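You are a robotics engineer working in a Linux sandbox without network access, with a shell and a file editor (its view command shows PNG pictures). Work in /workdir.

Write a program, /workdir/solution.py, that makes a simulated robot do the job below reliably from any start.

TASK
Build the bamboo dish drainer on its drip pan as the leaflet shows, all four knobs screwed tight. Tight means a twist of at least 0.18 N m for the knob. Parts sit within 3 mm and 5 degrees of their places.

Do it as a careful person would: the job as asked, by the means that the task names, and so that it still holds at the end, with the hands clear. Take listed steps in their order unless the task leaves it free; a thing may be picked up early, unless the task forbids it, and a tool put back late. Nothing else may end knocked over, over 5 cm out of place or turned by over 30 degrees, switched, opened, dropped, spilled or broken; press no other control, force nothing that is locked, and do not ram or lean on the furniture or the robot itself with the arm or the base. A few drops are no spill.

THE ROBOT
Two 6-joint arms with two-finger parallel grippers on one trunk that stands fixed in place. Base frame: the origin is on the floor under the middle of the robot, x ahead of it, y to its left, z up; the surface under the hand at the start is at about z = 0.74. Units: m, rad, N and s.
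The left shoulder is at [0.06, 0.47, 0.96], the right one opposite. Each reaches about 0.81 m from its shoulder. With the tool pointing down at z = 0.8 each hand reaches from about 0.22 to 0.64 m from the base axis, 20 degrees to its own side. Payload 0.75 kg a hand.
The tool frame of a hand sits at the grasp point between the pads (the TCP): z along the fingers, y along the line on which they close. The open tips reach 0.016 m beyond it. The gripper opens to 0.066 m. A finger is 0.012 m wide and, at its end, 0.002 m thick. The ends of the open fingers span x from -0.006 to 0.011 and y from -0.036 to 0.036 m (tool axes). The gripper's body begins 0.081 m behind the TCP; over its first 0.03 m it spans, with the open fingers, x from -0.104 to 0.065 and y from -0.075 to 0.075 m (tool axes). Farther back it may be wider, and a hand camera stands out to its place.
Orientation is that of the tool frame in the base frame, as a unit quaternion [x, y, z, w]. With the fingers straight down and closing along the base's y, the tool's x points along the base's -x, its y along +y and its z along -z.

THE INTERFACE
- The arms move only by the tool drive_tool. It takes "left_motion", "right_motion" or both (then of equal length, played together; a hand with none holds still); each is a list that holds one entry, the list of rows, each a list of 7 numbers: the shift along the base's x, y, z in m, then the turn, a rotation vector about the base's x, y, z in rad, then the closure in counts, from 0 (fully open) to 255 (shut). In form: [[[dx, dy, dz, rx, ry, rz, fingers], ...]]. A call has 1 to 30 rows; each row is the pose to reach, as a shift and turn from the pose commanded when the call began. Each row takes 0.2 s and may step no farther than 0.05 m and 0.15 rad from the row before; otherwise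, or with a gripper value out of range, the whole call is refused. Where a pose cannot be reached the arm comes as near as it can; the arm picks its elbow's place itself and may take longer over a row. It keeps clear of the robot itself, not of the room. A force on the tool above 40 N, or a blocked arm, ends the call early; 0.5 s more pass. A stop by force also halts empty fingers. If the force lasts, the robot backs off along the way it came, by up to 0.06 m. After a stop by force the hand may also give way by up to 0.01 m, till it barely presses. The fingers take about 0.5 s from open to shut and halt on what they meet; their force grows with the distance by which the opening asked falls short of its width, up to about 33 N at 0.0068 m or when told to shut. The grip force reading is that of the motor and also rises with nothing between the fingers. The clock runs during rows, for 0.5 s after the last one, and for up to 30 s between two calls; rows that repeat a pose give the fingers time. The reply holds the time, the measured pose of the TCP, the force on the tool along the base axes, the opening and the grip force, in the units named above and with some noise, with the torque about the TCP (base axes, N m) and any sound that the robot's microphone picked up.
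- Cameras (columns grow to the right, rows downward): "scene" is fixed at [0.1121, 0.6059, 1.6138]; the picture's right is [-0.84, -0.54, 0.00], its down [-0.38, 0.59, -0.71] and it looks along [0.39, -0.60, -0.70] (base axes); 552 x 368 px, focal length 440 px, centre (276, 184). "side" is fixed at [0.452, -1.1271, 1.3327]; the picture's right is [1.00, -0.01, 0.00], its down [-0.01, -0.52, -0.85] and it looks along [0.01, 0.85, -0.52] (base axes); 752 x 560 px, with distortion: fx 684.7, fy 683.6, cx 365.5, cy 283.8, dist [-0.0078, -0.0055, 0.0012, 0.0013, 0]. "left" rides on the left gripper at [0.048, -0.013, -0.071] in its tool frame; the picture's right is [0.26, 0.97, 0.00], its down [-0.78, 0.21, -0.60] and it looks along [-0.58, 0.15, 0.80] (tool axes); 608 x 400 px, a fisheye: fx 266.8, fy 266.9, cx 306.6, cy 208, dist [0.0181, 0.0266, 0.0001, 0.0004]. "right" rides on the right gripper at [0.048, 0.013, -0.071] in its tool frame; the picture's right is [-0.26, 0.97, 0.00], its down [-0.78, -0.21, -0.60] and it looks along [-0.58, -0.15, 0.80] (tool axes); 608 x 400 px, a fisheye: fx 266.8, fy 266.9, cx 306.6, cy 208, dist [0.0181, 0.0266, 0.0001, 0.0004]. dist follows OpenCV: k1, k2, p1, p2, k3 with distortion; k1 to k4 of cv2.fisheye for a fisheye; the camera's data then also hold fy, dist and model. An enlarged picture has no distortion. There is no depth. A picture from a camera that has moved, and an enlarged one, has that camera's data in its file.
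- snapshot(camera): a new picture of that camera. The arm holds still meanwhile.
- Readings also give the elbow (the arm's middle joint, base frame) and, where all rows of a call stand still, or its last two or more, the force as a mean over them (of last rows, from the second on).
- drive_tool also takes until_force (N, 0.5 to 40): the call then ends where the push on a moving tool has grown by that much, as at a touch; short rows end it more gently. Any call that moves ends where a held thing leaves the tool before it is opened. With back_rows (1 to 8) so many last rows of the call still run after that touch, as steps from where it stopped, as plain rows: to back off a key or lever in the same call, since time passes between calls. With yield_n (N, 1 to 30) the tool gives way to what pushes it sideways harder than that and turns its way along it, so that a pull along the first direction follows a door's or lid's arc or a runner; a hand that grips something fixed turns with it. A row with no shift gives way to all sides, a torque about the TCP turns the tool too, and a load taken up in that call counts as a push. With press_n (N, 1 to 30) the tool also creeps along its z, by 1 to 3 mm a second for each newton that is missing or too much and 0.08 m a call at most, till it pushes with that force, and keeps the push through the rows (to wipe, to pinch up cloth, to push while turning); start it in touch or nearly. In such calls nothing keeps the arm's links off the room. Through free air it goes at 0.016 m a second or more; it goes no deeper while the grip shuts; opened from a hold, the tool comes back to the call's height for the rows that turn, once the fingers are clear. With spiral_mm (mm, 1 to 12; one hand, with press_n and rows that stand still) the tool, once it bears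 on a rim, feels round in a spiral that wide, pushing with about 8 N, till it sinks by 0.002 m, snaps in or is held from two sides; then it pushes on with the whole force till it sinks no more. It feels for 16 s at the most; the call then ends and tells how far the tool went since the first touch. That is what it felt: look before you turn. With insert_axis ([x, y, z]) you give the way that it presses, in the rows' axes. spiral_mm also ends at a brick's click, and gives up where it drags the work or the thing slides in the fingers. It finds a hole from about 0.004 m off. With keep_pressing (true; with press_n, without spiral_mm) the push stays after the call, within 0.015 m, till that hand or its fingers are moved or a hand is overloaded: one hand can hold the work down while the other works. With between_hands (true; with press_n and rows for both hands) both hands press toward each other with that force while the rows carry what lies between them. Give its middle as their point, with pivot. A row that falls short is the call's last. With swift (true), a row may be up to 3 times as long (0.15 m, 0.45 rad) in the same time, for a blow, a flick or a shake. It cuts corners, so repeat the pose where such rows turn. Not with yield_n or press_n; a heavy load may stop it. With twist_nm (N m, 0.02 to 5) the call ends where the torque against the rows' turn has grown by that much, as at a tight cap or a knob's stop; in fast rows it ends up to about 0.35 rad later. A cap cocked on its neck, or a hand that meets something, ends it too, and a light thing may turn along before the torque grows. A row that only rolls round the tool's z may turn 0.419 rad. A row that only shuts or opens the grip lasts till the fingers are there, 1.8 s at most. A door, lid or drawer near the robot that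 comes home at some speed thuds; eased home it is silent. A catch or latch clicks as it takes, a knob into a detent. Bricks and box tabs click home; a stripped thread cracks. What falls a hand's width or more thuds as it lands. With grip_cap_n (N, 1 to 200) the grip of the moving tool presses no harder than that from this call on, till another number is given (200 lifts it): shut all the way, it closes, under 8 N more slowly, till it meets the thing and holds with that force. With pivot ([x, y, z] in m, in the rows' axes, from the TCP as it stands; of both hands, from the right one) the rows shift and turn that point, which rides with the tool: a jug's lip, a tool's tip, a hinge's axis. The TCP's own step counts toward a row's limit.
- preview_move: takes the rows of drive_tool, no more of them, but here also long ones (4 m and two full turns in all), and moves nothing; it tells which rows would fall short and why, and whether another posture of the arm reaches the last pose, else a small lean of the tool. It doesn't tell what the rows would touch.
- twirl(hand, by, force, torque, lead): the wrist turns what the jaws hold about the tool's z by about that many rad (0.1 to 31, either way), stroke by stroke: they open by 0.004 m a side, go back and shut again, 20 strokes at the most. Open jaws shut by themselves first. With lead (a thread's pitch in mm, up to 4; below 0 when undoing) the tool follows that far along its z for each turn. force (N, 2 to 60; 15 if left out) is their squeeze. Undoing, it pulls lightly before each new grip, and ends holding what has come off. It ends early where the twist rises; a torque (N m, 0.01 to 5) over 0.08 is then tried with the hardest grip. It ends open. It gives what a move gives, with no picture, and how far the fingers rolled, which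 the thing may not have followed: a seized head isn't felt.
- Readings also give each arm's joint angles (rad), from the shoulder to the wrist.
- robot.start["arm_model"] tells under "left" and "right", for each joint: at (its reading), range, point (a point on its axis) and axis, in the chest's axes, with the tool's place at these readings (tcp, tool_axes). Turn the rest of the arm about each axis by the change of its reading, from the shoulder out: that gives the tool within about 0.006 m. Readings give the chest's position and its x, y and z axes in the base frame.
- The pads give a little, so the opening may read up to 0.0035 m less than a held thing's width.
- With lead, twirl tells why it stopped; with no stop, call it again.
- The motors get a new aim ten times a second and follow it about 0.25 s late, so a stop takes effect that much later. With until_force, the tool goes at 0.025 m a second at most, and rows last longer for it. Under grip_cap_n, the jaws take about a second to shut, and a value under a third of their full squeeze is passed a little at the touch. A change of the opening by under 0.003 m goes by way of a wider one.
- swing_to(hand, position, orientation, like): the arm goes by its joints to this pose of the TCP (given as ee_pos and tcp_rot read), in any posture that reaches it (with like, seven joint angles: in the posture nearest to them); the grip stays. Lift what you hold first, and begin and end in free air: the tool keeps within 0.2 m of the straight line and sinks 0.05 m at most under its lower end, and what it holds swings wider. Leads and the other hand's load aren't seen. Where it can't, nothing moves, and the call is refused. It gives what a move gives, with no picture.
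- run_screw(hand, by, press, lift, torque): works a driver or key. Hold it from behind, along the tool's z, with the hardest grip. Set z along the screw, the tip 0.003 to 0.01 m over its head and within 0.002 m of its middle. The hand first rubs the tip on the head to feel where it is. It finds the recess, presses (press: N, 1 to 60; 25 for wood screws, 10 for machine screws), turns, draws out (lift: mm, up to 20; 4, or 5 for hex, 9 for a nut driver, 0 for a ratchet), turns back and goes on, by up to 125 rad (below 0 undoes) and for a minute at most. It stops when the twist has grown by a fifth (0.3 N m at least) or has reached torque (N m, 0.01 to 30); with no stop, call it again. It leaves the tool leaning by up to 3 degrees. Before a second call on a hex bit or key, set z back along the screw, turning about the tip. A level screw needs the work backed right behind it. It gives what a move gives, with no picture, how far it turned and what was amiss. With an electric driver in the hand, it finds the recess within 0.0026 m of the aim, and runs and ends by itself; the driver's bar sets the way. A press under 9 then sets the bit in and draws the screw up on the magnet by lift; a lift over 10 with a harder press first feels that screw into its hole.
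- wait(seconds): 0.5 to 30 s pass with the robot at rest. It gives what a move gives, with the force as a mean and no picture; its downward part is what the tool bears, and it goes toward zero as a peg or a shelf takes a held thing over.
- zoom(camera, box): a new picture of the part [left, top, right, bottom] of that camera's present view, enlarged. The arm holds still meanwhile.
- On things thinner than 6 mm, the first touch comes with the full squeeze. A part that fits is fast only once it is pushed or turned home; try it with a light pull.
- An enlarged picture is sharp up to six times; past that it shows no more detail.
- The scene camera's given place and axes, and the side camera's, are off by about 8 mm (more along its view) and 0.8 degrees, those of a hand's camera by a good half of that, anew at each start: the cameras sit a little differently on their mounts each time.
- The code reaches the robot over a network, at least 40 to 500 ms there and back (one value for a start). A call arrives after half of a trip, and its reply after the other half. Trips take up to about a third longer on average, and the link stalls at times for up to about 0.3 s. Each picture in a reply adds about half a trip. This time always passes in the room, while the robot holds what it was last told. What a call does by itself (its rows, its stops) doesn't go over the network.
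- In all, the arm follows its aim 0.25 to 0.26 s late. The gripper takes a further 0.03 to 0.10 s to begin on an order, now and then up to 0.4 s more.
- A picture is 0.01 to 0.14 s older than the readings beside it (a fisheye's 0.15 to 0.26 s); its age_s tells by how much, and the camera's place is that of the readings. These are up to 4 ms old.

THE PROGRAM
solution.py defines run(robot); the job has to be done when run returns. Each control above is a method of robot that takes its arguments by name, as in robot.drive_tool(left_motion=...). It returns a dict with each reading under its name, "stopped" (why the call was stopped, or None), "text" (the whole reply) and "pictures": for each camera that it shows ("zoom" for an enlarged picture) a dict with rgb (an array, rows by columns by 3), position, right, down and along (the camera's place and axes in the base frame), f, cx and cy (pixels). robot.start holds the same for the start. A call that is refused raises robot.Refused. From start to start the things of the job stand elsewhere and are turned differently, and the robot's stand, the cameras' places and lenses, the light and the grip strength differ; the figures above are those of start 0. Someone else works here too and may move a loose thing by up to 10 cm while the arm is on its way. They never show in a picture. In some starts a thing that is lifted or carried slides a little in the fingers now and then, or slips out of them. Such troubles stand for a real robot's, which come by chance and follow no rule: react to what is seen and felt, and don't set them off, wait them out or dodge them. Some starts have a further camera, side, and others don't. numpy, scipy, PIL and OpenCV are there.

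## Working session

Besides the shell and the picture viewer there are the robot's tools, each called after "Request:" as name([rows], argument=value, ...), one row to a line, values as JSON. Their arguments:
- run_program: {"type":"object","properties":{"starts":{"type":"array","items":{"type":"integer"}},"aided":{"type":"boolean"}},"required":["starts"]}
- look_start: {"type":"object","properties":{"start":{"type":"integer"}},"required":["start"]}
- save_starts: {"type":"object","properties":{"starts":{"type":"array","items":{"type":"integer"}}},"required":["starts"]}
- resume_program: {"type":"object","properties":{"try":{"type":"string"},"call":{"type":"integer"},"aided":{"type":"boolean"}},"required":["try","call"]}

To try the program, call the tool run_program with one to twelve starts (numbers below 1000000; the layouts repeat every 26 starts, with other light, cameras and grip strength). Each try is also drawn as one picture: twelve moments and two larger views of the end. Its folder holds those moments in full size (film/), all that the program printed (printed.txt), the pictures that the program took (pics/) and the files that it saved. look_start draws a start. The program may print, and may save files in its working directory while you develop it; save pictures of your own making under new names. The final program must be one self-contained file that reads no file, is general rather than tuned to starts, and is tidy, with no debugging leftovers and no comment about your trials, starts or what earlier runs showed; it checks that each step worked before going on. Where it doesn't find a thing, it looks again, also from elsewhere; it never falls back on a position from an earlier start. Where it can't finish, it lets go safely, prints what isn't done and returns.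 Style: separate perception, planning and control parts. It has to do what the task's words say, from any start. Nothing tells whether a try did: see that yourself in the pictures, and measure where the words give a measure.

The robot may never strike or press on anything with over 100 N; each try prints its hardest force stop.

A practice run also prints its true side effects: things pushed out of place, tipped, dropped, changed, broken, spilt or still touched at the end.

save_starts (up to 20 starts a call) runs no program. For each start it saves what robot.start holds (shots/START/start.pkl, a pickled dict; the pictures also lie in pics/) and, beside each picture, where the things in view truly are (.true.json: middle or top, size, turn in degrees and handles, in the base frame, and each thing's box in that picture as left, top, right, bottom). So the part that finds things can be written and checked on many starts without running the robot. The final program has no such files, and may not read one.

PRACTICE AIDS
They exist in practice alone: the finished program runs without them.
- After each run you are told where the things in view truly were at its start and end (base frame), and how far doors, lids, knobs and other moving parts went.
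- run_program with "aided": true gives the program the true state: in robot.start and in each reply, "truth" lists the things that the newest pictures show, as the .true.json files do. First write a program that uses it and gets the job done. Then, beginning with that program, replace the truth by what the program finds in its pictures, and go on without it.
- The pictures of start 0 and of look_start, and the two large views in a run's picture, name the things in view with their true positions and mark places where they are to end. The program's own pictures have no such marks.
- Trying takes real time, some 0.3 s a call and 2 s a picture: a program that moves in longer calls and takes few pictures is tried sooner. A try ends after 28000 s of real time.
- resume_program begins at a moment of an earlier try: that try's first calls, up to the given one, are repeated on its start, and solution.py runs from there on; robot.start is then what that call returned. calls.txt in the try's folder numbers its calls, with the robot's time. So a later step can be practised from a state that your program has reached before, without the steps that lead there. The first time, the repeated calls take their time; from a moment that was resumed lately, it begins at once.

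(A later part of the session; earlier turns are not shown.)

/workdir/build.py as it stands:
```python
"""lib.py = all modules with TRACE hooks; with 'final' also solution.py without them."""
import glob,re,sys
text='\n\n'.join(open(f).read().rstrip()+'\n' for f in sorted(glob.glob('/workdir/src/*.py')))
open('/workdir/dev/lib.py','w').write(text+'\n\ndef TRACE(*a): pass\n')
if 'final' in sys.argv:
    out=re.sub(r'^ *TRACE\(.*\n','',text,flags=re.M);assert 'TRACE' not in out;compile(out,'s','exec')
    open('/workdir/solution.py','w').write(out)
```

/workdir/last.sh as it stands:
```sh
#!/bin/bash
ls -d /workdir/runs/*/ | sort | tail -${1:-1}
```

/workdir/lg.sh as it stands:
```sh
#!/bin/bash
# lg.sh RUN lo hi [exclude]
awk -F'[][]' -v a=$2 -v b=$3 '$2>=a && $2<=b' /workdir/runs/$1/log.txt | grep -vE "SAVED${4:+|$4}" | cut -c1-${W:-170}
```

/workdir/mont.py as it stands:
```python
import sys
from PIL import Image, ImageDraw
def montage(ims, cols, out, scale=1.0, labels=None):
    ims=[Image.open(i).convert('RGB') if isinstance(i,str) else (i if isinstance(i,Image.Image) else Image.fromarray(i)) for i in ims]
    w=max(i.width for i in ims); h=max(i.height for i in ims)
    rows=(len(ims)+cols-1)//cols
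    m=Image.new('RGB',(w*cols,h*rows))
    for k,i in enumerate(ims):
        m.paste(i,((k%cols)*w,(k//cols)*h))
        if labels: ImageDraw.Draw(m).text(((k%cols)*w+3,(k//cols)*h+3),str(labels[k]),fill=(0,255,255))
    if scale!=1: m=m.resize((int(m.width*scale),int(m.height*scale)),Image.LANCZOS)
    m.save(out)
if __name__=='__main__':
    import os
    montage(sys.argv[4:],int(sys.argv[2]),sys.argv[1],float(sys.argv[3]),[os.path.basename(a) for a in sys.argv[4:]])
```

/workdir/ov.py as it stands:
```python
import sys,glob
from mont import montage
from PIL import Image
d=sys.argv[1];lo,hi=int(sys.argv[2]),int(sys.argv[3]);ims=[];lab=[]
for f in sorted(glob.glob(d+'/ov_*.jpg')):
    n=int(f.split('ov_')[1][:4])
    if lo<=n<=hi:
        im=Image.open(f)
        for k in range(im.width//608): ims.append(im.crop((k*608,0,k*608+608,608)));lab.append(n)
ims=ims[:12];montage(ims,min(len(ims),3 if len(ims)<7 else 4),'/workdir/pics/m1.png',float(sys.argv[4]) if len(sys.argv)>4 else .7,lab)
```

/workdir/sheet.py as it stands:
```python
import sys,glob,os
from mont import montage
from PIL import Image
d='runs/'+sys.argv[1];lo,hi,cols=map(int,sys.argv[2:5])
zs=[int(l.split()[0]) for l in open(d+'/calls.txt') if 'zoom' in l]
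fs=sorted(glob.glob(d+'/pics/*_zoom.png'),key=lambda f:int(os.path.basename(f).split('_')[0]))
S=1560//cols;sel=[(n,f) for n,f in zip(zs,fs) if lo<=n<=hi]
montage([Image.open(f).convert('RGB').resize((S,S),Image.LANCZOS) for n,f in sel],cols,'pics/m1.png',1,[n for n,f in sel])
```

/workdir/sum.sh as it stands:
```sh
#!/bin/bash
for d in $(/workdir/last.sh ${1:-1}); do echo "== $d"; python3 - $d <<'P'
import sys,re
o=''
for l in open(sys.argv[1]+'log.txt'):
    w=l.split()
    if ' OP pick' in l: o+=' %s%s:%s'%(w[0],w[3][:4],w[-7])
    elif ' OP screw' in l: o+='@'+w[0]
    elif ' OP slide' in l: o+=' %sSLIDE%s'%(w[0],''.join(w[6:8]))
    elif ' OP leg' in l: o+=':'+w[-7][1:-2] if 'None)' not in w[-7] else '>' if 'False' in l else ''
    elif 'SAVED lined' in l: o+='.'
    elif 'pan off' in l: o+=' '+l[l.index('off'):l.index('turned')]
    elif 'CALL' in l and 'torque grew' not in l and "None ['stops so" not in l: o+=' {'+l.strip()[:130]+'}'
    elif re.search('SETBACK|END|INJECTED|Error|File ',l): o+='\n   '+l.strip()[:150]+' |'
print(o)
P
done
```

```bash
cd /workdir && python3 build.py final; ./sum.sh 6 | cut -c1-260
```

```text
== /workdir/runs/044_start181/
 [34]slat:L2/12 [49]thre:R2/12 [62]slat:L2/12
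   [69] INJECTED drop slat [456.9 69.5 867.2] | {[70] CALL drive_tool None ['heard: thud']}
   [70] SETBACK dropped | [81]slat:R32/168:L2/12
   [95] SETBACK the slat can't be made out in the hand |:L2/24 [112]slat:R2/12 [126]slat:R2/24 {[137] CALL drive_tool stopped in row 1 (right hand): the held thing left the tool; the commanded pose is now the measured one ['st}
   [137] SETBACK the right arm was stopped: stopped in row 1 (right hand): the held thing left the tool; the commanded pose is now the measured one | [148]slat:R32/12
   [158] INJECTED drop slat [572.0 -552.6 897.4] |
   [159] SETBACK dropped | [169]slat:R1/90:L27/12 [198]slat:R62/36
   [207] INJECTED drop slat [525.3 -18.9 997.9] | {[208] CALL drive_tool None ['heard: thud']}
   [208] SETBACK dropped | [218]slat:L33/90:R2/0 [247]SLIDE('R113/20','(0.37,-0.05,-91)') off [-1.8 0.4 0.0 -0.2 0.0 -9.6]  [263]end:R85/45. [299]end:R85/52. [339]slat:R2/0. [366]slat:L2/12. [395]slat:R2/12. [429]slat:L2/12. [457]slat:L2/24.
== /workdir/runs/044_start213/
 [34]thre:R2/0 [47]slat:L2/12 [61]SLIDE('R137/12','(0.43,-0.11,178)') off [0.4 -3.2 0.0 -0.0 -0.0 -18.2]  [77]end:R85/45. [106]end:R85/52... [178]knob:R2/18 [192]SLIDE('R77/12','(0.46,-0.03,160)') off [2.1 -2.6 0.0 0.1 -0.1 -15.3]  [207]slat:L2/12. [239]slat:L
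   [248] INJECTED drop slat [497.5 128.4 845.1] |
   [249] SETBACK dropped | [259]slat:L2/24
   [268] INJECTED drop slat [468.7 -4.7 969.2] | {[269] CALL drive_tool None ['heard: thud']}
   [269] SETBACK dropped | [280]slat:L88/90:R2/0. [321]slat:L32/12. [352]slat:L32/12
   [360] INJECTED drop slat [503.2 190.4 812.5] |
   [361] SETBACK dropped | [371]slat:L2/24
   [389] SETBACK the four-peg rail is not where it was |. [422]slat:L27/90:R27/12.
== /workdir/runs/044_start263/
 [34]slat:L2/12
   [43] INJECTED drop slat [556.9 170.8 791.8] |
   [44] SETBACK dropped | [54]knob:R2/0 [70]thre:R2/0 [86]slat:L32/12
   [94] INJECTED drop slat [543.3 157.7 830.7] |
   [95] SETBACK dropped | [106]slat:L2/24
   [114] INJECTED drop slat [589.3 126.2 838.2] |
   [115] SETBACK dropped | [125]knob:L1/0 [139]slat:L27/24
   [156] SETBACK the pan's way can't be cleared | [157]SLIDE('R52/12','(0.42,-0.02,-90)') off [-0.3 -1.5 -0.0 0.1 -0.1 -3.4]  [174]end:R85/45. [203]end:R12/90> [220]end:R85/45. [254]slat:L2/12. [285]slat:L2/24. [319]slat:L2/12.. [360]SLIDE('R2/12','(0.43,-0.03
   [673] END Not done: 2 x slat not fitted; 1 x three-peg rail not fitted; 1 x four-peg rail not fitted; 4 x knob not fitted; 4 x long peg not fitted; 3  |
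== /workdir/runs/044_start273/
 [34]knob:R1/0 [47]knob:L0/0 [61]knob:R1/0 [75]thre:R2/0 [88]slat:L2/12
   [96] INJECTED drop slat [461.9 292.9 869.7] | {[97] CALL drive_tool None ['heard: thud']}
   [97] SETBACK dropped | [108]slat:L2/24 [122]SLIDE('R72/12','(0.38,-0.08,-79)') off [-1.6 -1.8 0.0 -0.0 -0.1 -20.7]  [136]end:R85/45. [164]end:R85/45. [203]slat:L2/12. [230]slat:L2/12. [256]slat:L27/24. [288]slat:L87/0.. [330]slat:L27/90:R32/0
   [340] SETBACK the right arm has no clear path |:R32/0.
== /workdir/runs/044_start278/
 [34]knob:R2/0 [48]knob:R0/0 [67]thre:R2/0 [82]slat:L2/12 [99]slat:L32/24
   [109] INJECTED drop slat [593.9 111.6 902.3] | {[110] CALL drive_tool None ['heard: thud']}
   [110] SETBACK dropped | [121]slat:L32/24
   [129] INJECTED drop slat [575.9 72.7 898.5] | {[130] CALL drive_tool None ['heard: thud']}
   [130] SETBACK dropped | [139]slat:L2/24 [157]slat:L62/36 [176]slat:L28/144:R2/24 [202]SLIDE('R115/20','(0.41,-0.00,-89)') off [2.0 -0.2 -0.1 -0.1 -0.1 1.7]  [218]end:R84/60. [247]end:R12/90> [263]end:R85/45. [301]slat:L2/0. [335]slat:L2/12. [364]slat:L2/12.
   [511] SETBACK the slat doesn't go in |.....
   [592] SETBACK the slat doesn't go in | [605]slat:R27/168:L2/24
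   [619] SETBACK the three-peg rail is not where it was |:L2/24..
== /workdir/runs/044_start284/
 [34]thre:R2/12 [49]slat:L32/24 [62]SLIDE('R1/24','(0.47,-0.06,-90)') off [0.9 -3.9 0.0 -0.0 -0.2 -18.0]  [78]end:R85/52.. [127]end:R17/90:L85/45
   [139] SETBACK the end frame can't be made out in the hand |:L85/45. [181]SLIDE('R22/0','(0.47,-0.08,-87)') off [-1.9 -1.7 0.0 -0.1 -0.2 -22.4]  [196]slat:L2/24
   [206] INJECTED drop slat [510.7 254.9 881.8] |
   [207] SETBACK dropped | [217]slat:L33/90:R2/12. [255]slat:L32/24. [285]slat:L32/24
   [295] INJECTED drop slat [568.8 144.0 1006.5] | {[296] CALL drive_tool None ['heard: thud']}
   [296] SETBACK dropped | [306]slat:L27/24... [360]slat:L62/24
   [369] INJECTED drop slat [482.7 -63.0 949.8] | {[370] CALL drive_tool None ['heard: thud']}
   [370] SETBACK dropped | [381]slat:R2/168:L32/36
   [393] SETBACK the slat can't be made out in the hand |:L32/36
   [399] SETBACK the slat can't be made out in the hand |:L27/12 [425]slat:L62/24.
   [446] SETBACK the slat can't go in as it now sits in the fingers |:R32/12..
   [490] SETBACK the slat can't go in as it now sits in the fingers |:L62/36 [513]slat:L62/24.
   [539] SETBACK the slat is not where it was |.
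   [569] SETBACK the slat can't go in as it now sits in the fingers | [582]slat:L56/90
   [584] SETBACK the slat has moved | [584]slat:L31/90
   [590] SETBACK the fingers missed the slat | [600]slat:L32/24..
   [644] SETBACK the slat can't go in as it now sits in the fingers |> [654]slat:L27/24..
   [698] SETBACK the slat can't go in as it now sits in the fingers |:R32/24
   [715] SETBACK the slat is not where it was | [737]slat:L62/36. [771]slat:R2/24.
```

```bash
cd /workdir && ./lg.sh 044_start278 425 480 "recapture" | cut -c1-150; python3 ov.py runs/044_start278 436 470 .62
```

```text
[425]    look ra:35/42 sl:169/100
[432]    closed 0.0112 0.012
[433] OP leg slat (0.64,-0.67,146) ('(0.47,0.00,-89)', 0, None) t 730 real 712 cpu 73
[438]    look pa:191/72 fr:30/49 fr:150/92 sl:194/29 sl:91/85 sl:205/99 sl:258/84 sl:122/72
[438]    sighted: in hand [-1.6 0.7 -2.1 -0.2 -7.9 -9.7] doubt 1.16 off [-2.8 1.7 73.5 -2.4 1.8 67.5]
[442]    look pa:120/93 ra:28/97 fr:64/64 fr:69/82 sl:201/65 sl:172/99 sl:183/76 sl:269/57 sl:189/78
[442]    sighted: in hand [-1.2 -0.6 1.0 25.1 1.8 4.5] doubt 0.43 off [-1.7 -4.2 18.0 0.2 -4.2 20.5]
[444]    lowered to 16.5 [0.7 -0.7 14.3 -0.8 -0.6 16.5]
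[445]    lowered to 16 [0.7 -0.4 14.8 -0.8 -0.3 17.0]
[446]    lowered to 9 [2.7 1.0 12.0 0.1 1.0 12.3]
[447]    lowered to 3.5 [1.0 1.2 5.7 -1.0 1.2 4.7]
[448]    lowered to -2 [2.2 2.7 7.2 -0.1 2.8 2.5]
[451]    look pa:123/90 ra:27/97 fr:61/67 fr:75/79 sl:187/69 sl:175/99 sl:209/79 sl:231/82 sl:186/79
[451]    sighted: in hand [-1.7 -0.5 2.6 -38.5 -18.0 -28.9] doubt 1.27 off [0.2 0.2 6.1 4.4 0.4 -1.5]
[455]    look pa:138/70 fr:38/51e28 fr:134/97 sl:223/60 sl:106/84 sl:146/90 sl:235/58 sl:159/67
[455]    sighted: in hand [0.8 0.5 -2.5 37.9 24.3 17.3] doubt 0.47 off [-1.0 -3.2 24.5 -3.5 -3.1 32.2]
[457]    lowered to 16.5 [-0.3 -0.2 15.8 -0.1 -0.2 15.9]
[458]    lowered to 9 [0.3 -0.3 9.0 -0.6 -0.3 7.5]
[459]    lowered to 3.5 [1.2 2.3 10.0 0.8 2.3 5.8]
[460]    lowered to -2 [1.0 3.1 8.6 0.3 3.2 0.7]
[463]    look pa:89/92 fr:28/80 fr:121/99 sl:195/55 sl:113/89 sl:135/66 sl:187/56 sl:162/68
[463]    sighted: in hand [0.4 0.1 -0.5 -3.0 28.2 -3.3] doubt 1.87 off [0.3 2.6 5.6 -0.0 2.6 4.6]
[464]     SHORT 0.5162
[467]    look pa:121/97 ra:27/68 fr:66/69 fr:74/79 sl:198/67 sl:176/93 sl:144/91 sl:277/70 sl:191/76
[467]    sighted: in hand [-0.7 0.3 -1.0 5.3 -10.0 0.2] doubt 0.39 off [-2.9 -6.1 22.5 -3.0 -6.1 25.1]
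[469]    lowered to 16.5 [0.2 1.5 17.4 1.0 1.6 13.3]
[470]    lowered to 16 [-0.6 -0.7 14.7 -0.5 -0.7 12.0]
[471]    lowered to 15.5 [-1.4 -1.2 14.5 -0.8 -1.2 12.1]
[472]    lowered to 15 [-1.4 -1.0 14.9 -0.7 -1.0 12.5]
[473]    lowered to 15 [-0.9 -0.6 14.6 -0.2 -0.6 12.2]
[474]    lowered to 14.5 [-0.5 -0.5 14.9 -0.3 -0.5 12.1]
[475]    lowered to 9 [-0.2 0.1 9.7 -0.2 0.2 7.0]
[476]    lowered to 3.5 [0.3 1.9 8.8 0.3 2.0 3.4]
[477]    lowered to -2 [1.2 2.5 9.9 0.4 2.7 1.2]
[480]    look pa:119/94 ra:31/89 fr:58/64 fr:71/80 sl:189/69 sl:176/99 sl:204/70 sl:226/78 sl:191/73
[480]    sighted: in hand [2.0 -2.2 6.4 -78.1 12.4 -13.3] doubt 1.67 off [4.0 3.9 2.3 5.8 4.0 -2.7]
```

View /workdir/pics/m1.png

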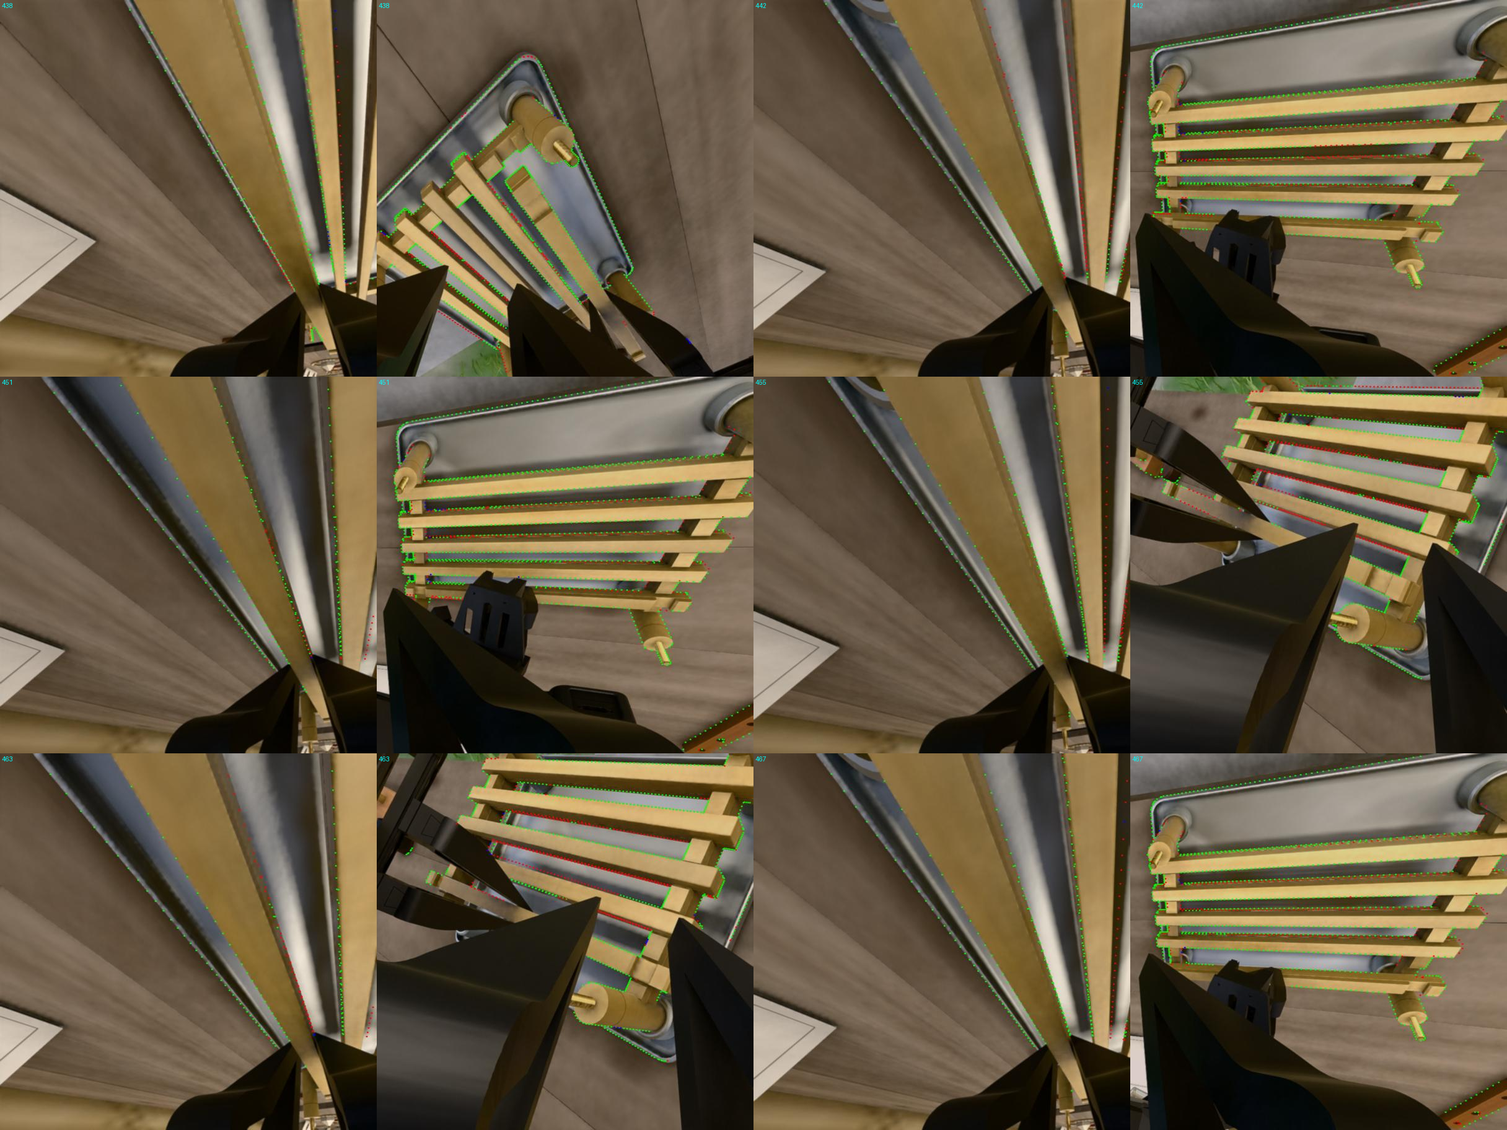

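```bash
cd /workdir && head -3 solution.py | cut -c1-100; ./lg.sh 044_start278 110 202 "recapture|lowered|look|hunt|closed" | cut -c1-120; python3 sheet.py 044_start278 111 202 8
```

```text
"""Builds the bamboo dish drainer on its drip pan with a two-armed robot.

The file has these parts: geometry, the kit, the robot's kinematics, perception
[110] CALL drive_tool None ['heard: thud']
[110] SETBACK dropped
[121]     side slat [0.0 0.0 1.0] 502/100
[121]     side slat [0.0 1.0 -0.0] 394/32
[121]     side slat [0.0 -0.0 -1.0] 478/98
[121]     side slat [0.0 -1.0 0.0] 388/52
[121] OP pick slat (0.58,0.07,178) L32/24 t 245 real 299 cpu 48
[128]     SHORT 0.6016
[128] OP leg slat (0.58,0.07,178) ('(0.64,0.40,-162)', 278, None) t 260 real 306 cpu 48
[129] INJECTED drop slat [575.9 72.7 898.5]
[130] CALL drive_tool None ['heard: thud']
[130] SETBACK dropped
[139]     side slat [-0.0 -0.0 -1.0] 391/88
[139]     side slat [-0.0 -1.0 0.0] 359/50
[139]     side slat [-0.0 0.0 1.0] 484/81
[139]     side slat [-0.0 1.0 -0.0] 394/36
[139] OP pick slat (0.60,0.11,-175) L2/24 t 276 real 324 cpu 53
[149]     SHORT 0.6769
[149] OP leg slat (0.59,0.11,-175) ('(0.64,0.40,-162)', 274, None) t 293 real 332 cpu 53
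[156]     SHORT 0.5222
[157] OP pick slat (0.62,0.03,175) L62/36 t 303 real 342 cpu 54
[168]     SHORT 0.6095
[168] OP leg slat (0.62,0.03,175) ('(0.39,0.32,98)', 124, None) t 320 real 351 cpu 54
[176] OP pick slat (0.58,0.07,177) L28/144 t 337 real 367 cpu 56
[186]     SHORT 0.5777
[186] OP leg slat (0.58,0.07,177) ('(0.40,0.01,0)', False, 'R2/24') t 354 real 376 cpu 56
[194] OP leg slat (0.40,0.01,-1) ('(0.64,-0.67,146)', 111, None) t 371 real 391 cpu 56
[201]     SHORT 0.5474
[202] OP slide drip pan (0.54,-0.16,-89) ('R115/20', '(0.41,-0.00,-89)') t 384 real 404 cpu 58
```

View /workdir/pics/m1.png

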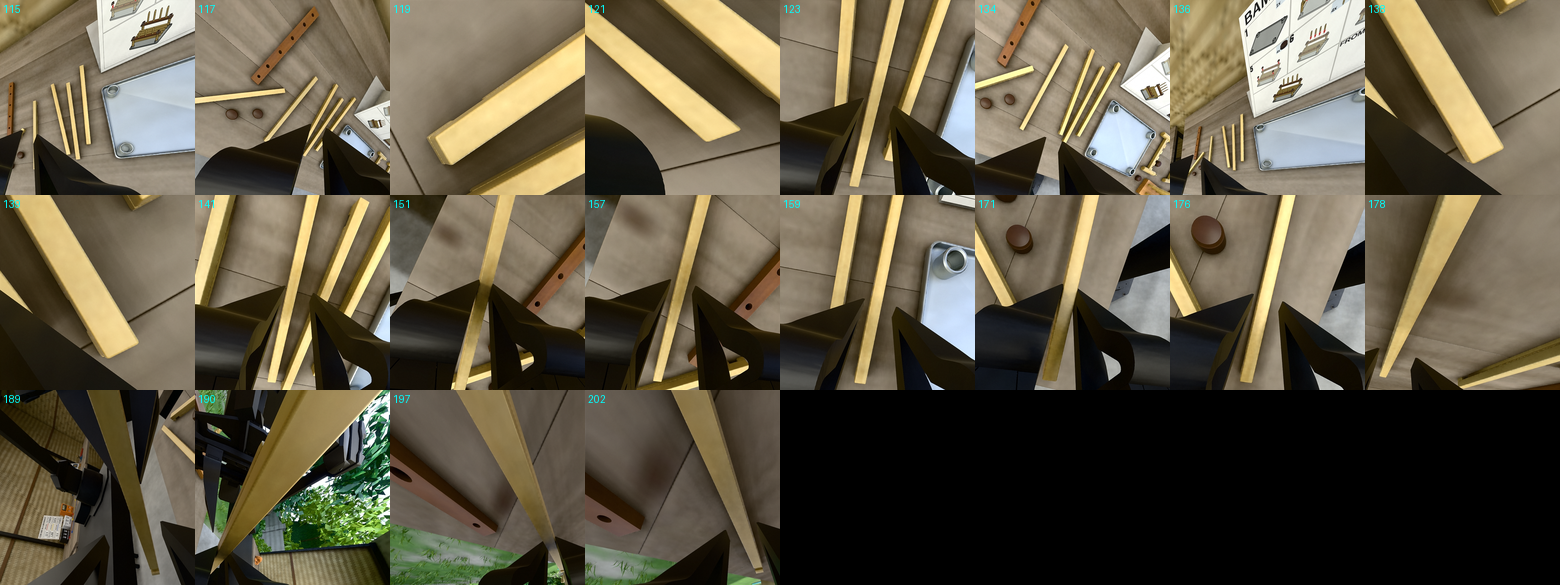

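```bash
cd /workdir && ls && ls src && wc -l src/*.py solution.py dev/solution_042.py && diff dev/solution_042.py solution.py
```

```text
__pycache__
build.py
dev
ends.py
last.sh
layouts.py
lg.sh
mont.py
mv.sh
ov.py
pattern.py
pics
runs
sheet.py
sheetn.py
shots
solution.py
src
start0
sum.sh
a_geometry.py
b_kit.py
c_kinematics.py
d_perception.py
e_space.py
f_grasps.py
g_control.py
h_workshop.py
i_handling.py
j_job.py
   161 src/a_geometry.py
   114 src/b_kit.py
   113 src/c_kinematics.py
   972 src/d_perception.py
   156 src/e_space.py
   527 src/f_grasps.py
   210 src/g_control.py
   166 src/h_workshop.py
   324 src/i_handling.py
   174 src/j_job.py
  2900 solution.py
  2890 dev/solution_042.py
  8707 total
246a247
> BARS = (SLAT, *RAILS)
636c637
<     """How many outline points of a part should have shown, the share that did, and that share at its ends."""
---
>     """How many outline points of a part should have shown, the share that did, and the share and number that did at its ends."""
639a641
>     end_points: float = 0.0
665c667
<                     (matched @ lengthwise + 0.5) / (lengthwise.sum() + 0.5))
---
>                     (matched @ lengthwise + 0.5) / (lengthwise.sum() + 0.5), matched @ lengthwise)
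669,670c671,672
<     points, shares, ends = np.reshape([astuple(item) for item in items], (-1, 3)).T
<     return Evidence(int(points.sum()), *np.array([shares, ends]) @ points / max(points.sum(), 1))
---
>     points, shares, ends, end_points = np.reshape([astuple(item) for item in items], (-1, 4)).T
>     return Evidence(int(points.sum()), *np.array([shares, ends]) @ points / max(points.sum(), 1), end_points.sum())
923c925
<         if part.kind in (SLAT, *RAILS):
---
>         if part.kind in BARS:
928,929c930,934
<         """Seeks a fit for a part with clearly better evidence than was found, from many first guesses."""
<         saved, block = self.save(), np.ix_(part.slots, part.slots)
---
>         """Seeks a fit for a part with clearly better evidence than was found, from many first guesses.
> 
>         A bar is taken to have slid far along its length only if its ends show in the new place.
>         """
>         saved, block, before = self.save(), np.ix_(part.slots, part.slots), part.local
935c940,942
<             if evidence.confirms and evidence.merit > merit and evidence.points > found.points / 4:
---
>             has_slid = part.kind in BARS and abs((inverse(before) @ part.local)[0, 3]) > 0.008
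>             is_founded = evidence.confirms and evidence.points > found.points / 4 and evidence.end_points >= 2 * has_slid
>             if is_founded and evidence.merit > merit:
2398c2405
<         """Takes two close looks at a part's nearer end, to learn which side is up."""
---
>         """Takes two close looks at a part's nearer end, to learn which side is up. A look along a bar would tell little."""
2401c2408,2409
<         end, eyes, views = ends[length(ends - arm.linkage.shoulder).argmin()], [], []
---
>         near, far = sorted(ends, key=lambda end: length(end - arm.linkage.shoulder))
>         eyes, views = [far] if part.kind in BARS else [], []
2403,2404c2411,2414
<             eyes.append(self.go_and_see(arm, end[None], [part], eyes, steep=0.5))
<             views.append(self.picture(arm, end[None]))
---
>             eyes.append(self.go_and_see(arm, near[None], [part], eyes, steep=0.5))
>             views.append(self.picture(arm, near[None]))
>         if part.kind in BARS:
>             self.scene.recapture(part, views, Evidence())
```

```bash
cd /workdir && cat src/h_workshop.py
```

```text
# ======================================================================================
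# Control: moving about and looking
# ======================================================================================

def bounds(part):
    return transform(part.pose(), part.kind.bounds)


class Workshop:
    """Joins the robot to the scene: moves that keep clear of things, and looks that update the scene."""

    PARKED = np.array([-0.2, -0.35, 1.95, 0.0, 1.4, 0.0])
    SURVEY = np.array([
        (0.06, 0.12, 1.76, 0.18, 0.67, 2.6), (0.42, 0.22, 1.97, 1.1, 0.35, 1.45), (0.75, 0.0, 1.9, 0.62, 0.81, 1.4),
        (-0.64, 0.13, 1.83, 0.72, 1.03, 1.0), (0.45, 0.32, 1.51, 0.59, 1.12, 0.7), (0.34, 0.32, 1.29, 0.2, 1.58, 0.0),
        (-0.53, 0.05, 1.98, 0.35, 1.43, -1.2), (0.58, -0.24, 2.45, -0.48, 0.43, -2.2)])
    WIDE = (110, 10, 500, 390)

    def __init__(self, robot):
        self.rig = Rig(robot)
        self.arms = self.rig.arms
        self.scene = Scene([arm.linkage for arm in self.arms])
        self.outlooks = {arm: outlooks(arm.linkage) for arm in self.arms}
        self.table_rgb = {}

    @staticmethod
    def mirrored(arm, posture):
        return posture * np.where((1, 0, 0, 1, 0, 1), -arm.linkage.side, 1)

    def arm_of(self, linkage):
        return self.arms[self.scene.linkages.index(linkage)]

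    def held(self, arm):
        return next((part for part in self.scene.parts if part.parent is arm.linkage), None)

    def travel(self, arm, posture, insist=True):
        path = Space(self.scene, arm.linkage).path(posture)
        if path is None and insist:
            self.park(self.rig.other(arm), False)
            path = Space(self.scene, arm.linkage).path(posture)
        if path is None:
            raise Setback(f"the {arm.name} arm has no clear path")
        arm.follow(path)

    def park(self, arm, insist=True):
        posture = np.r_[self.mirrored(arm, self.PARKED)[:5], arm.linkage.joints[5]]
        if abs(posture - arm.linkage.joints).max() > 0.1:
            self.travel(arm, posture, insist)

    def approach(self, arm, tool, height):
        """Brings the tool to a height above a pose, with the other arm out of the way down to it."""
        space = Space(self.scene, arm.linkage)
        headroom = space.headroom(tool, height)
        postures = arm.linkage.solve(shift(np.outer((headroom, 0), Z)) @ tool)
        if space.separation(postures).min() < 0.025:
            self.park(self.rig.other(arm))
        self.travel(arm, postures[0])

    def withdraw(self, arm, least=0.03):
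        """Lifts the hand straight up until it is free to travel."""
        tool = arm.linkage.pose()
        height = Space(self.scene, arm.linkage).headroom(tool, least)
        if height:
            arm.glide(shift(height * Z) @ tool)

    def survey(self):
        views = []
        for arm in self.arms:
            self.park(self.rig.other(arm))
            own = []
            for posture in self.mirrored(arm, self.SURVEY):
                self.travel(arm, np.minimum(posture, (0.15, 9, 9, 9, 9, 9)) if arm.linkage.side > 0 else posture)
                own.append(self.rig.picture(arm, self.WIDE))
            self.table_rgb[arm] = table_colour(own)
            for view in own:
                view.balance(self.table_rgb[arm])
            views += own
        return views

    def picture(self, arm, points=None):
        """A wide view, or one enlarged to what the camera sees of the points."""
        window = self.WIDE
        if points is not None:
            pixels = np.clip(lens_pixels(arm.linkage.pose() @ arm.linkage.mount(), points), (50, 0), (558, 400))
            low, high = pixels.min(0) - 14, pixels.max(0) + 14
            middle, half = (low + high) / 2, np.maximum((high - low) / 2, 50)
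            window = np.clip([middle - half, middle + half], 0, LENS_SIZE).ravel()
        view = self.rig.picture(arm, window)
        view.balance(self.table_rgb[arm])
        return view

    def look(self, arms, points, *doubtful):
        views = [self.picture(arm, points) for arm in arms]
        TRACE("prelook", arms, doubtful)
        evidence = self.scene.update(views, doubtful)
        TRACE("look", evidence)
        for part in self.scene.lying():
            if part.kind in GRASPS and evidence[part].points >= 25 and evidence[part].share < 0.2:
                self.scene.lose(part)
                raise Setback(f"the {part} is not where it was")
        return evidence

    def go_and_see(self, arm, points, parts, earlier=(), ahead=(), steep=0.35):
        """Brings the camera to where it best sees the points, which lie on the parts, and returns its place."""
        other = self.rig.other(arm).linkage
        solids = other.solids(other.joints, other.gap) + self.scene.solids(parts)
        space = Space(self.scene, arm.linkage, ahead)
        for posture in itertools.islice(viewpoints(space, self.outlooks[arm], points, solids, earlier, steep), 8):
            if np.array_equal(posture, arm.linkage.joints):
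                break
            path = space.path(posture)
            if path is not None:
                arm.follow(path)
                break
        return (arm.linkage.pose() @ arm.linkage.mount())[:3, 3]

    def seek(self):
        """Looks for the parts whose places are unknown: first where they were last, then all over the table."""
        scene = self.scene
        places = [part.last_pose[:2, 3] for part in scene.missing() if part.last_pose is not None]
        rounds = [np.array([scene.table[0, 0] + x, y]) for x in (0.13, 0.36)
                  for y in np.linspace(*scene.table[:, 1] + (0.14, -0.14), 5)]
        rounds.sort(key=lambda place: length(place - places[0]) if places else place[1])
        for place, count in [(place, 4) for place in places] + [(place, 2) for place in rounds]:
            area = np.r_[place, TABLE] + box(*2 * [(-0.13, -0.04, 0.04, 0.13)], (0.02,))
            arm = min(self.arms, key=lambda each: length(each.linkage.shoulder[:2] - place) + bool(self.held(each)))
            self.park(self.rig.other(arm))
            eyes, views = [], []
            for _ in range(count):
                eyes.append(self.go_and_see(arm, area, scene.parts, eyes, steep=0.65))
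                views.append(self.picture(arm, np.r_[place, TABLE] + box((-0.2, 0.2), (-0.2, 0.2), (0,))))
                for part in self.review(views, place) if len(views) > 1 else ():
                    if len(part.kind.rests) > 1:
                        self.examine(arm, part)
                if not scene.missing():
                    return
        raise Setback("some parts are nowhere to be seen")

    def review(self, views, place):
        """Finds afresh those loose parts that the views don't show in their places, and returns them."""
        scene = self.scene
        TRACE("views", views, place)
        for part in scene.lying():
            scene.loosen(part, lying(0.001, 0.005))
        evidence = scene.observe(views, reaches=(12, 6))
        TRACE("look", evidence)
        for part in scene.lying():
            if pooled([evidence[each] for each in scene.group(part)]).refutes and best_views(views, part.middle(), 1):
                scene.lose(part)
        missing = scene.missing()
        while scene.missing() and hunt(scene, views, place):
            scene.observe(views, reaches=(8, 4))
        return [part for part in missing if part.located]

    def examine(self, arm, part):
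        """Takes two close looks at a part's nearer end, to learn which side is up. A look along a bar would tell little."""
        reach = max(part.kind.high[0] - 0.018, 0) * X
        ends = transform(part.pose(), part.kind.middle + [reach, -reach])
        near, far = sorted(ends, key=lambda end: length(end - arm.linkage.shoulder))
        eyes, views = [far] if part.kind in BARS else [], []
        for _ in range(2):
            eyes.append(self.go_and_see(arm, near[None], [part], eyes, steep=0.5))
            views.append(self.picture(arm, near[None]))
        if part.kind in BARS:
            self.scene.recapture(part, views, Evidence())
        find_upper_side(self.scene, part, views)
```

```bash
cd /workdir && grep -n "def viewpoints" -A45 src/*.py | cut -d- -f3- | cut -c1-200; grep -n "def outlooks" -A22 src/*.py | cut -d- -f3- | cut -c1-200; grep -n "def find_upper_side" -A40 src/*.py | cut -d- -f3- | cut -c1-200
```

```text
src/e_space.py:137:def viewpoints(space, postures, points, solids, earlier, steep):
    """Clear postures, best first, for locating the points, given the camera places of earlier looks.

    A point counts as seen where the sine of the camera's elevation is above steep.
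    """
    def information(eyes):
        rays = points - np.reshape(eyes, (-1, 1, 3))
        across = np.eye(3) - unit(rays)[..., None] * unit(rays)[..., None, :]
        return across / np.maximum(length(rays), 0.17)[..., None, None] ** 2

    linkage = space.linkage
    postures = np.vstack([linkage.joints, postures])
    eyes, shown = visible(linkage, postures, points, solids)
    shown &= unit(eyes[:, None] - points)[..., 2] > steep
    total = information(eyes) * shown[..., None, None] + information(earlier).sum(0) + 1.5 * np.eye(3)
    doubt = np.sqrt(np.diagonal(np.linalg.inv(total), axis1=2, axis2=3) @ (1, 1, 0.5)).mean(1)
    cost = np.log(doubt) + 0.04 * abs(postures - linkage.joints).max(1)
    for index in np.argsort(cost)[:300]:
        if shown[index].any() and space.clearance(postures[index, None])[0] > 0.035:
            yield postures[index]
src/e_space.py:116:def outlooks(linkage, count=20000):
    """A stock of postures in which the hand is over the table."""
    postures = np.random.default_rng(0).uniform((-0.6, -0.7, 0.55, -1.5, 0.35, -2.8), (1.35, 1.1, 2.4, 1.5, 2.0, 2.8), (count, 6))
    postures[:, 0] *= -linkage.side
    tools = linkage.pose(postures)
    return postures[(abs(tools[:, 2, 3] - TABLE - 0.24) < 0.16) & (tools[:, 0, 3] > 0.24) & (tools[:, 2, 2] < -0.1)]


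def visible(linkage, postures, points, solids):
    """The camera's places in these postures, and which of the points it sees from each."""
    tools = linkage.pose(postures)
    cameras = tools @ linkage.mount()
    eyes, lens = cameras[:, :3, 3], linkage.mount()[:3, 3]
    shown = length((lens_pixels(cameras, points) - LENS_CENTRE) / (240, 175)) < 1
    fingers = [(solid, inverse(linkage.pose()) @ frame) for solid, frame in linkage.solids(None, linkage.gap, True)]
    shown[shown] = cast(fingers, lens, transform(inverse(tools), points)[shown] - lens)[0] > 1
    for point, column in zip(points, shown.T):
        column[column.copy()] = cast(solids, point, eyes[column] - point)[0] > 1
    return eyes, shown


def viewpoints(space, postures, points, solids, earlier, steep):
    """Clear postures, best first, for locating the points, given the camera places of earlier looks.
src/d_perception.py:948:def find_upper_side(scene, part, views):
    """A part may look alike from afar whichever side is up. Settles that from close views, by outline and by area."""
    kind, frame, saved, trials = part.kind, part.pose(), scene.save(), []
    part.local = None
    clues = [Clues(view, scene) for view in views]
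    guesses = [frame]
    if kind is KNOB and elevation(kind, frame) > 0.002:
        guesses.append(shift(transform(frame, kind.middle) - kind.middle))
    for guess, roll in itertools.product(guesses, np.arange(4) * np.pi / 2):
        rolled = guess @ shift(kind.middle) @ turn(X, roll) @ shift(-kind.middle)
        drop = transform(rolled, kind.corners)[:, 2].min() - transform(guess, kind.corners)[:, 2].min()
        scene.put(part, None, shift(-drop * Z) @ rolled, freedom(kind, frame) / 2)
        evidence = scene.fit(views, [part], (40, 12, 6))[part]
        TRACE("side", part, evidence)
        trials.append((evidence.share, sum(clue.cover(kind, part.pose()) for clue in clues), part.pose()))
        scene.restore(saved)
    most = max(1000, *(cover for _, cover, _ in trials))

    def credit(share, cover, found):
        lies_square = abs(found[2, :3]).max() > 0.99
        return share + 4 * cover / most + 0.025 * found[2, 2] + 0.15 * lies_square

    share, _, best = max(trials, key=lambda trial: credit(*trial))
    if share > 0.5:
        scene.put(part, None, best, freedom(kind, frame) / 2)
```

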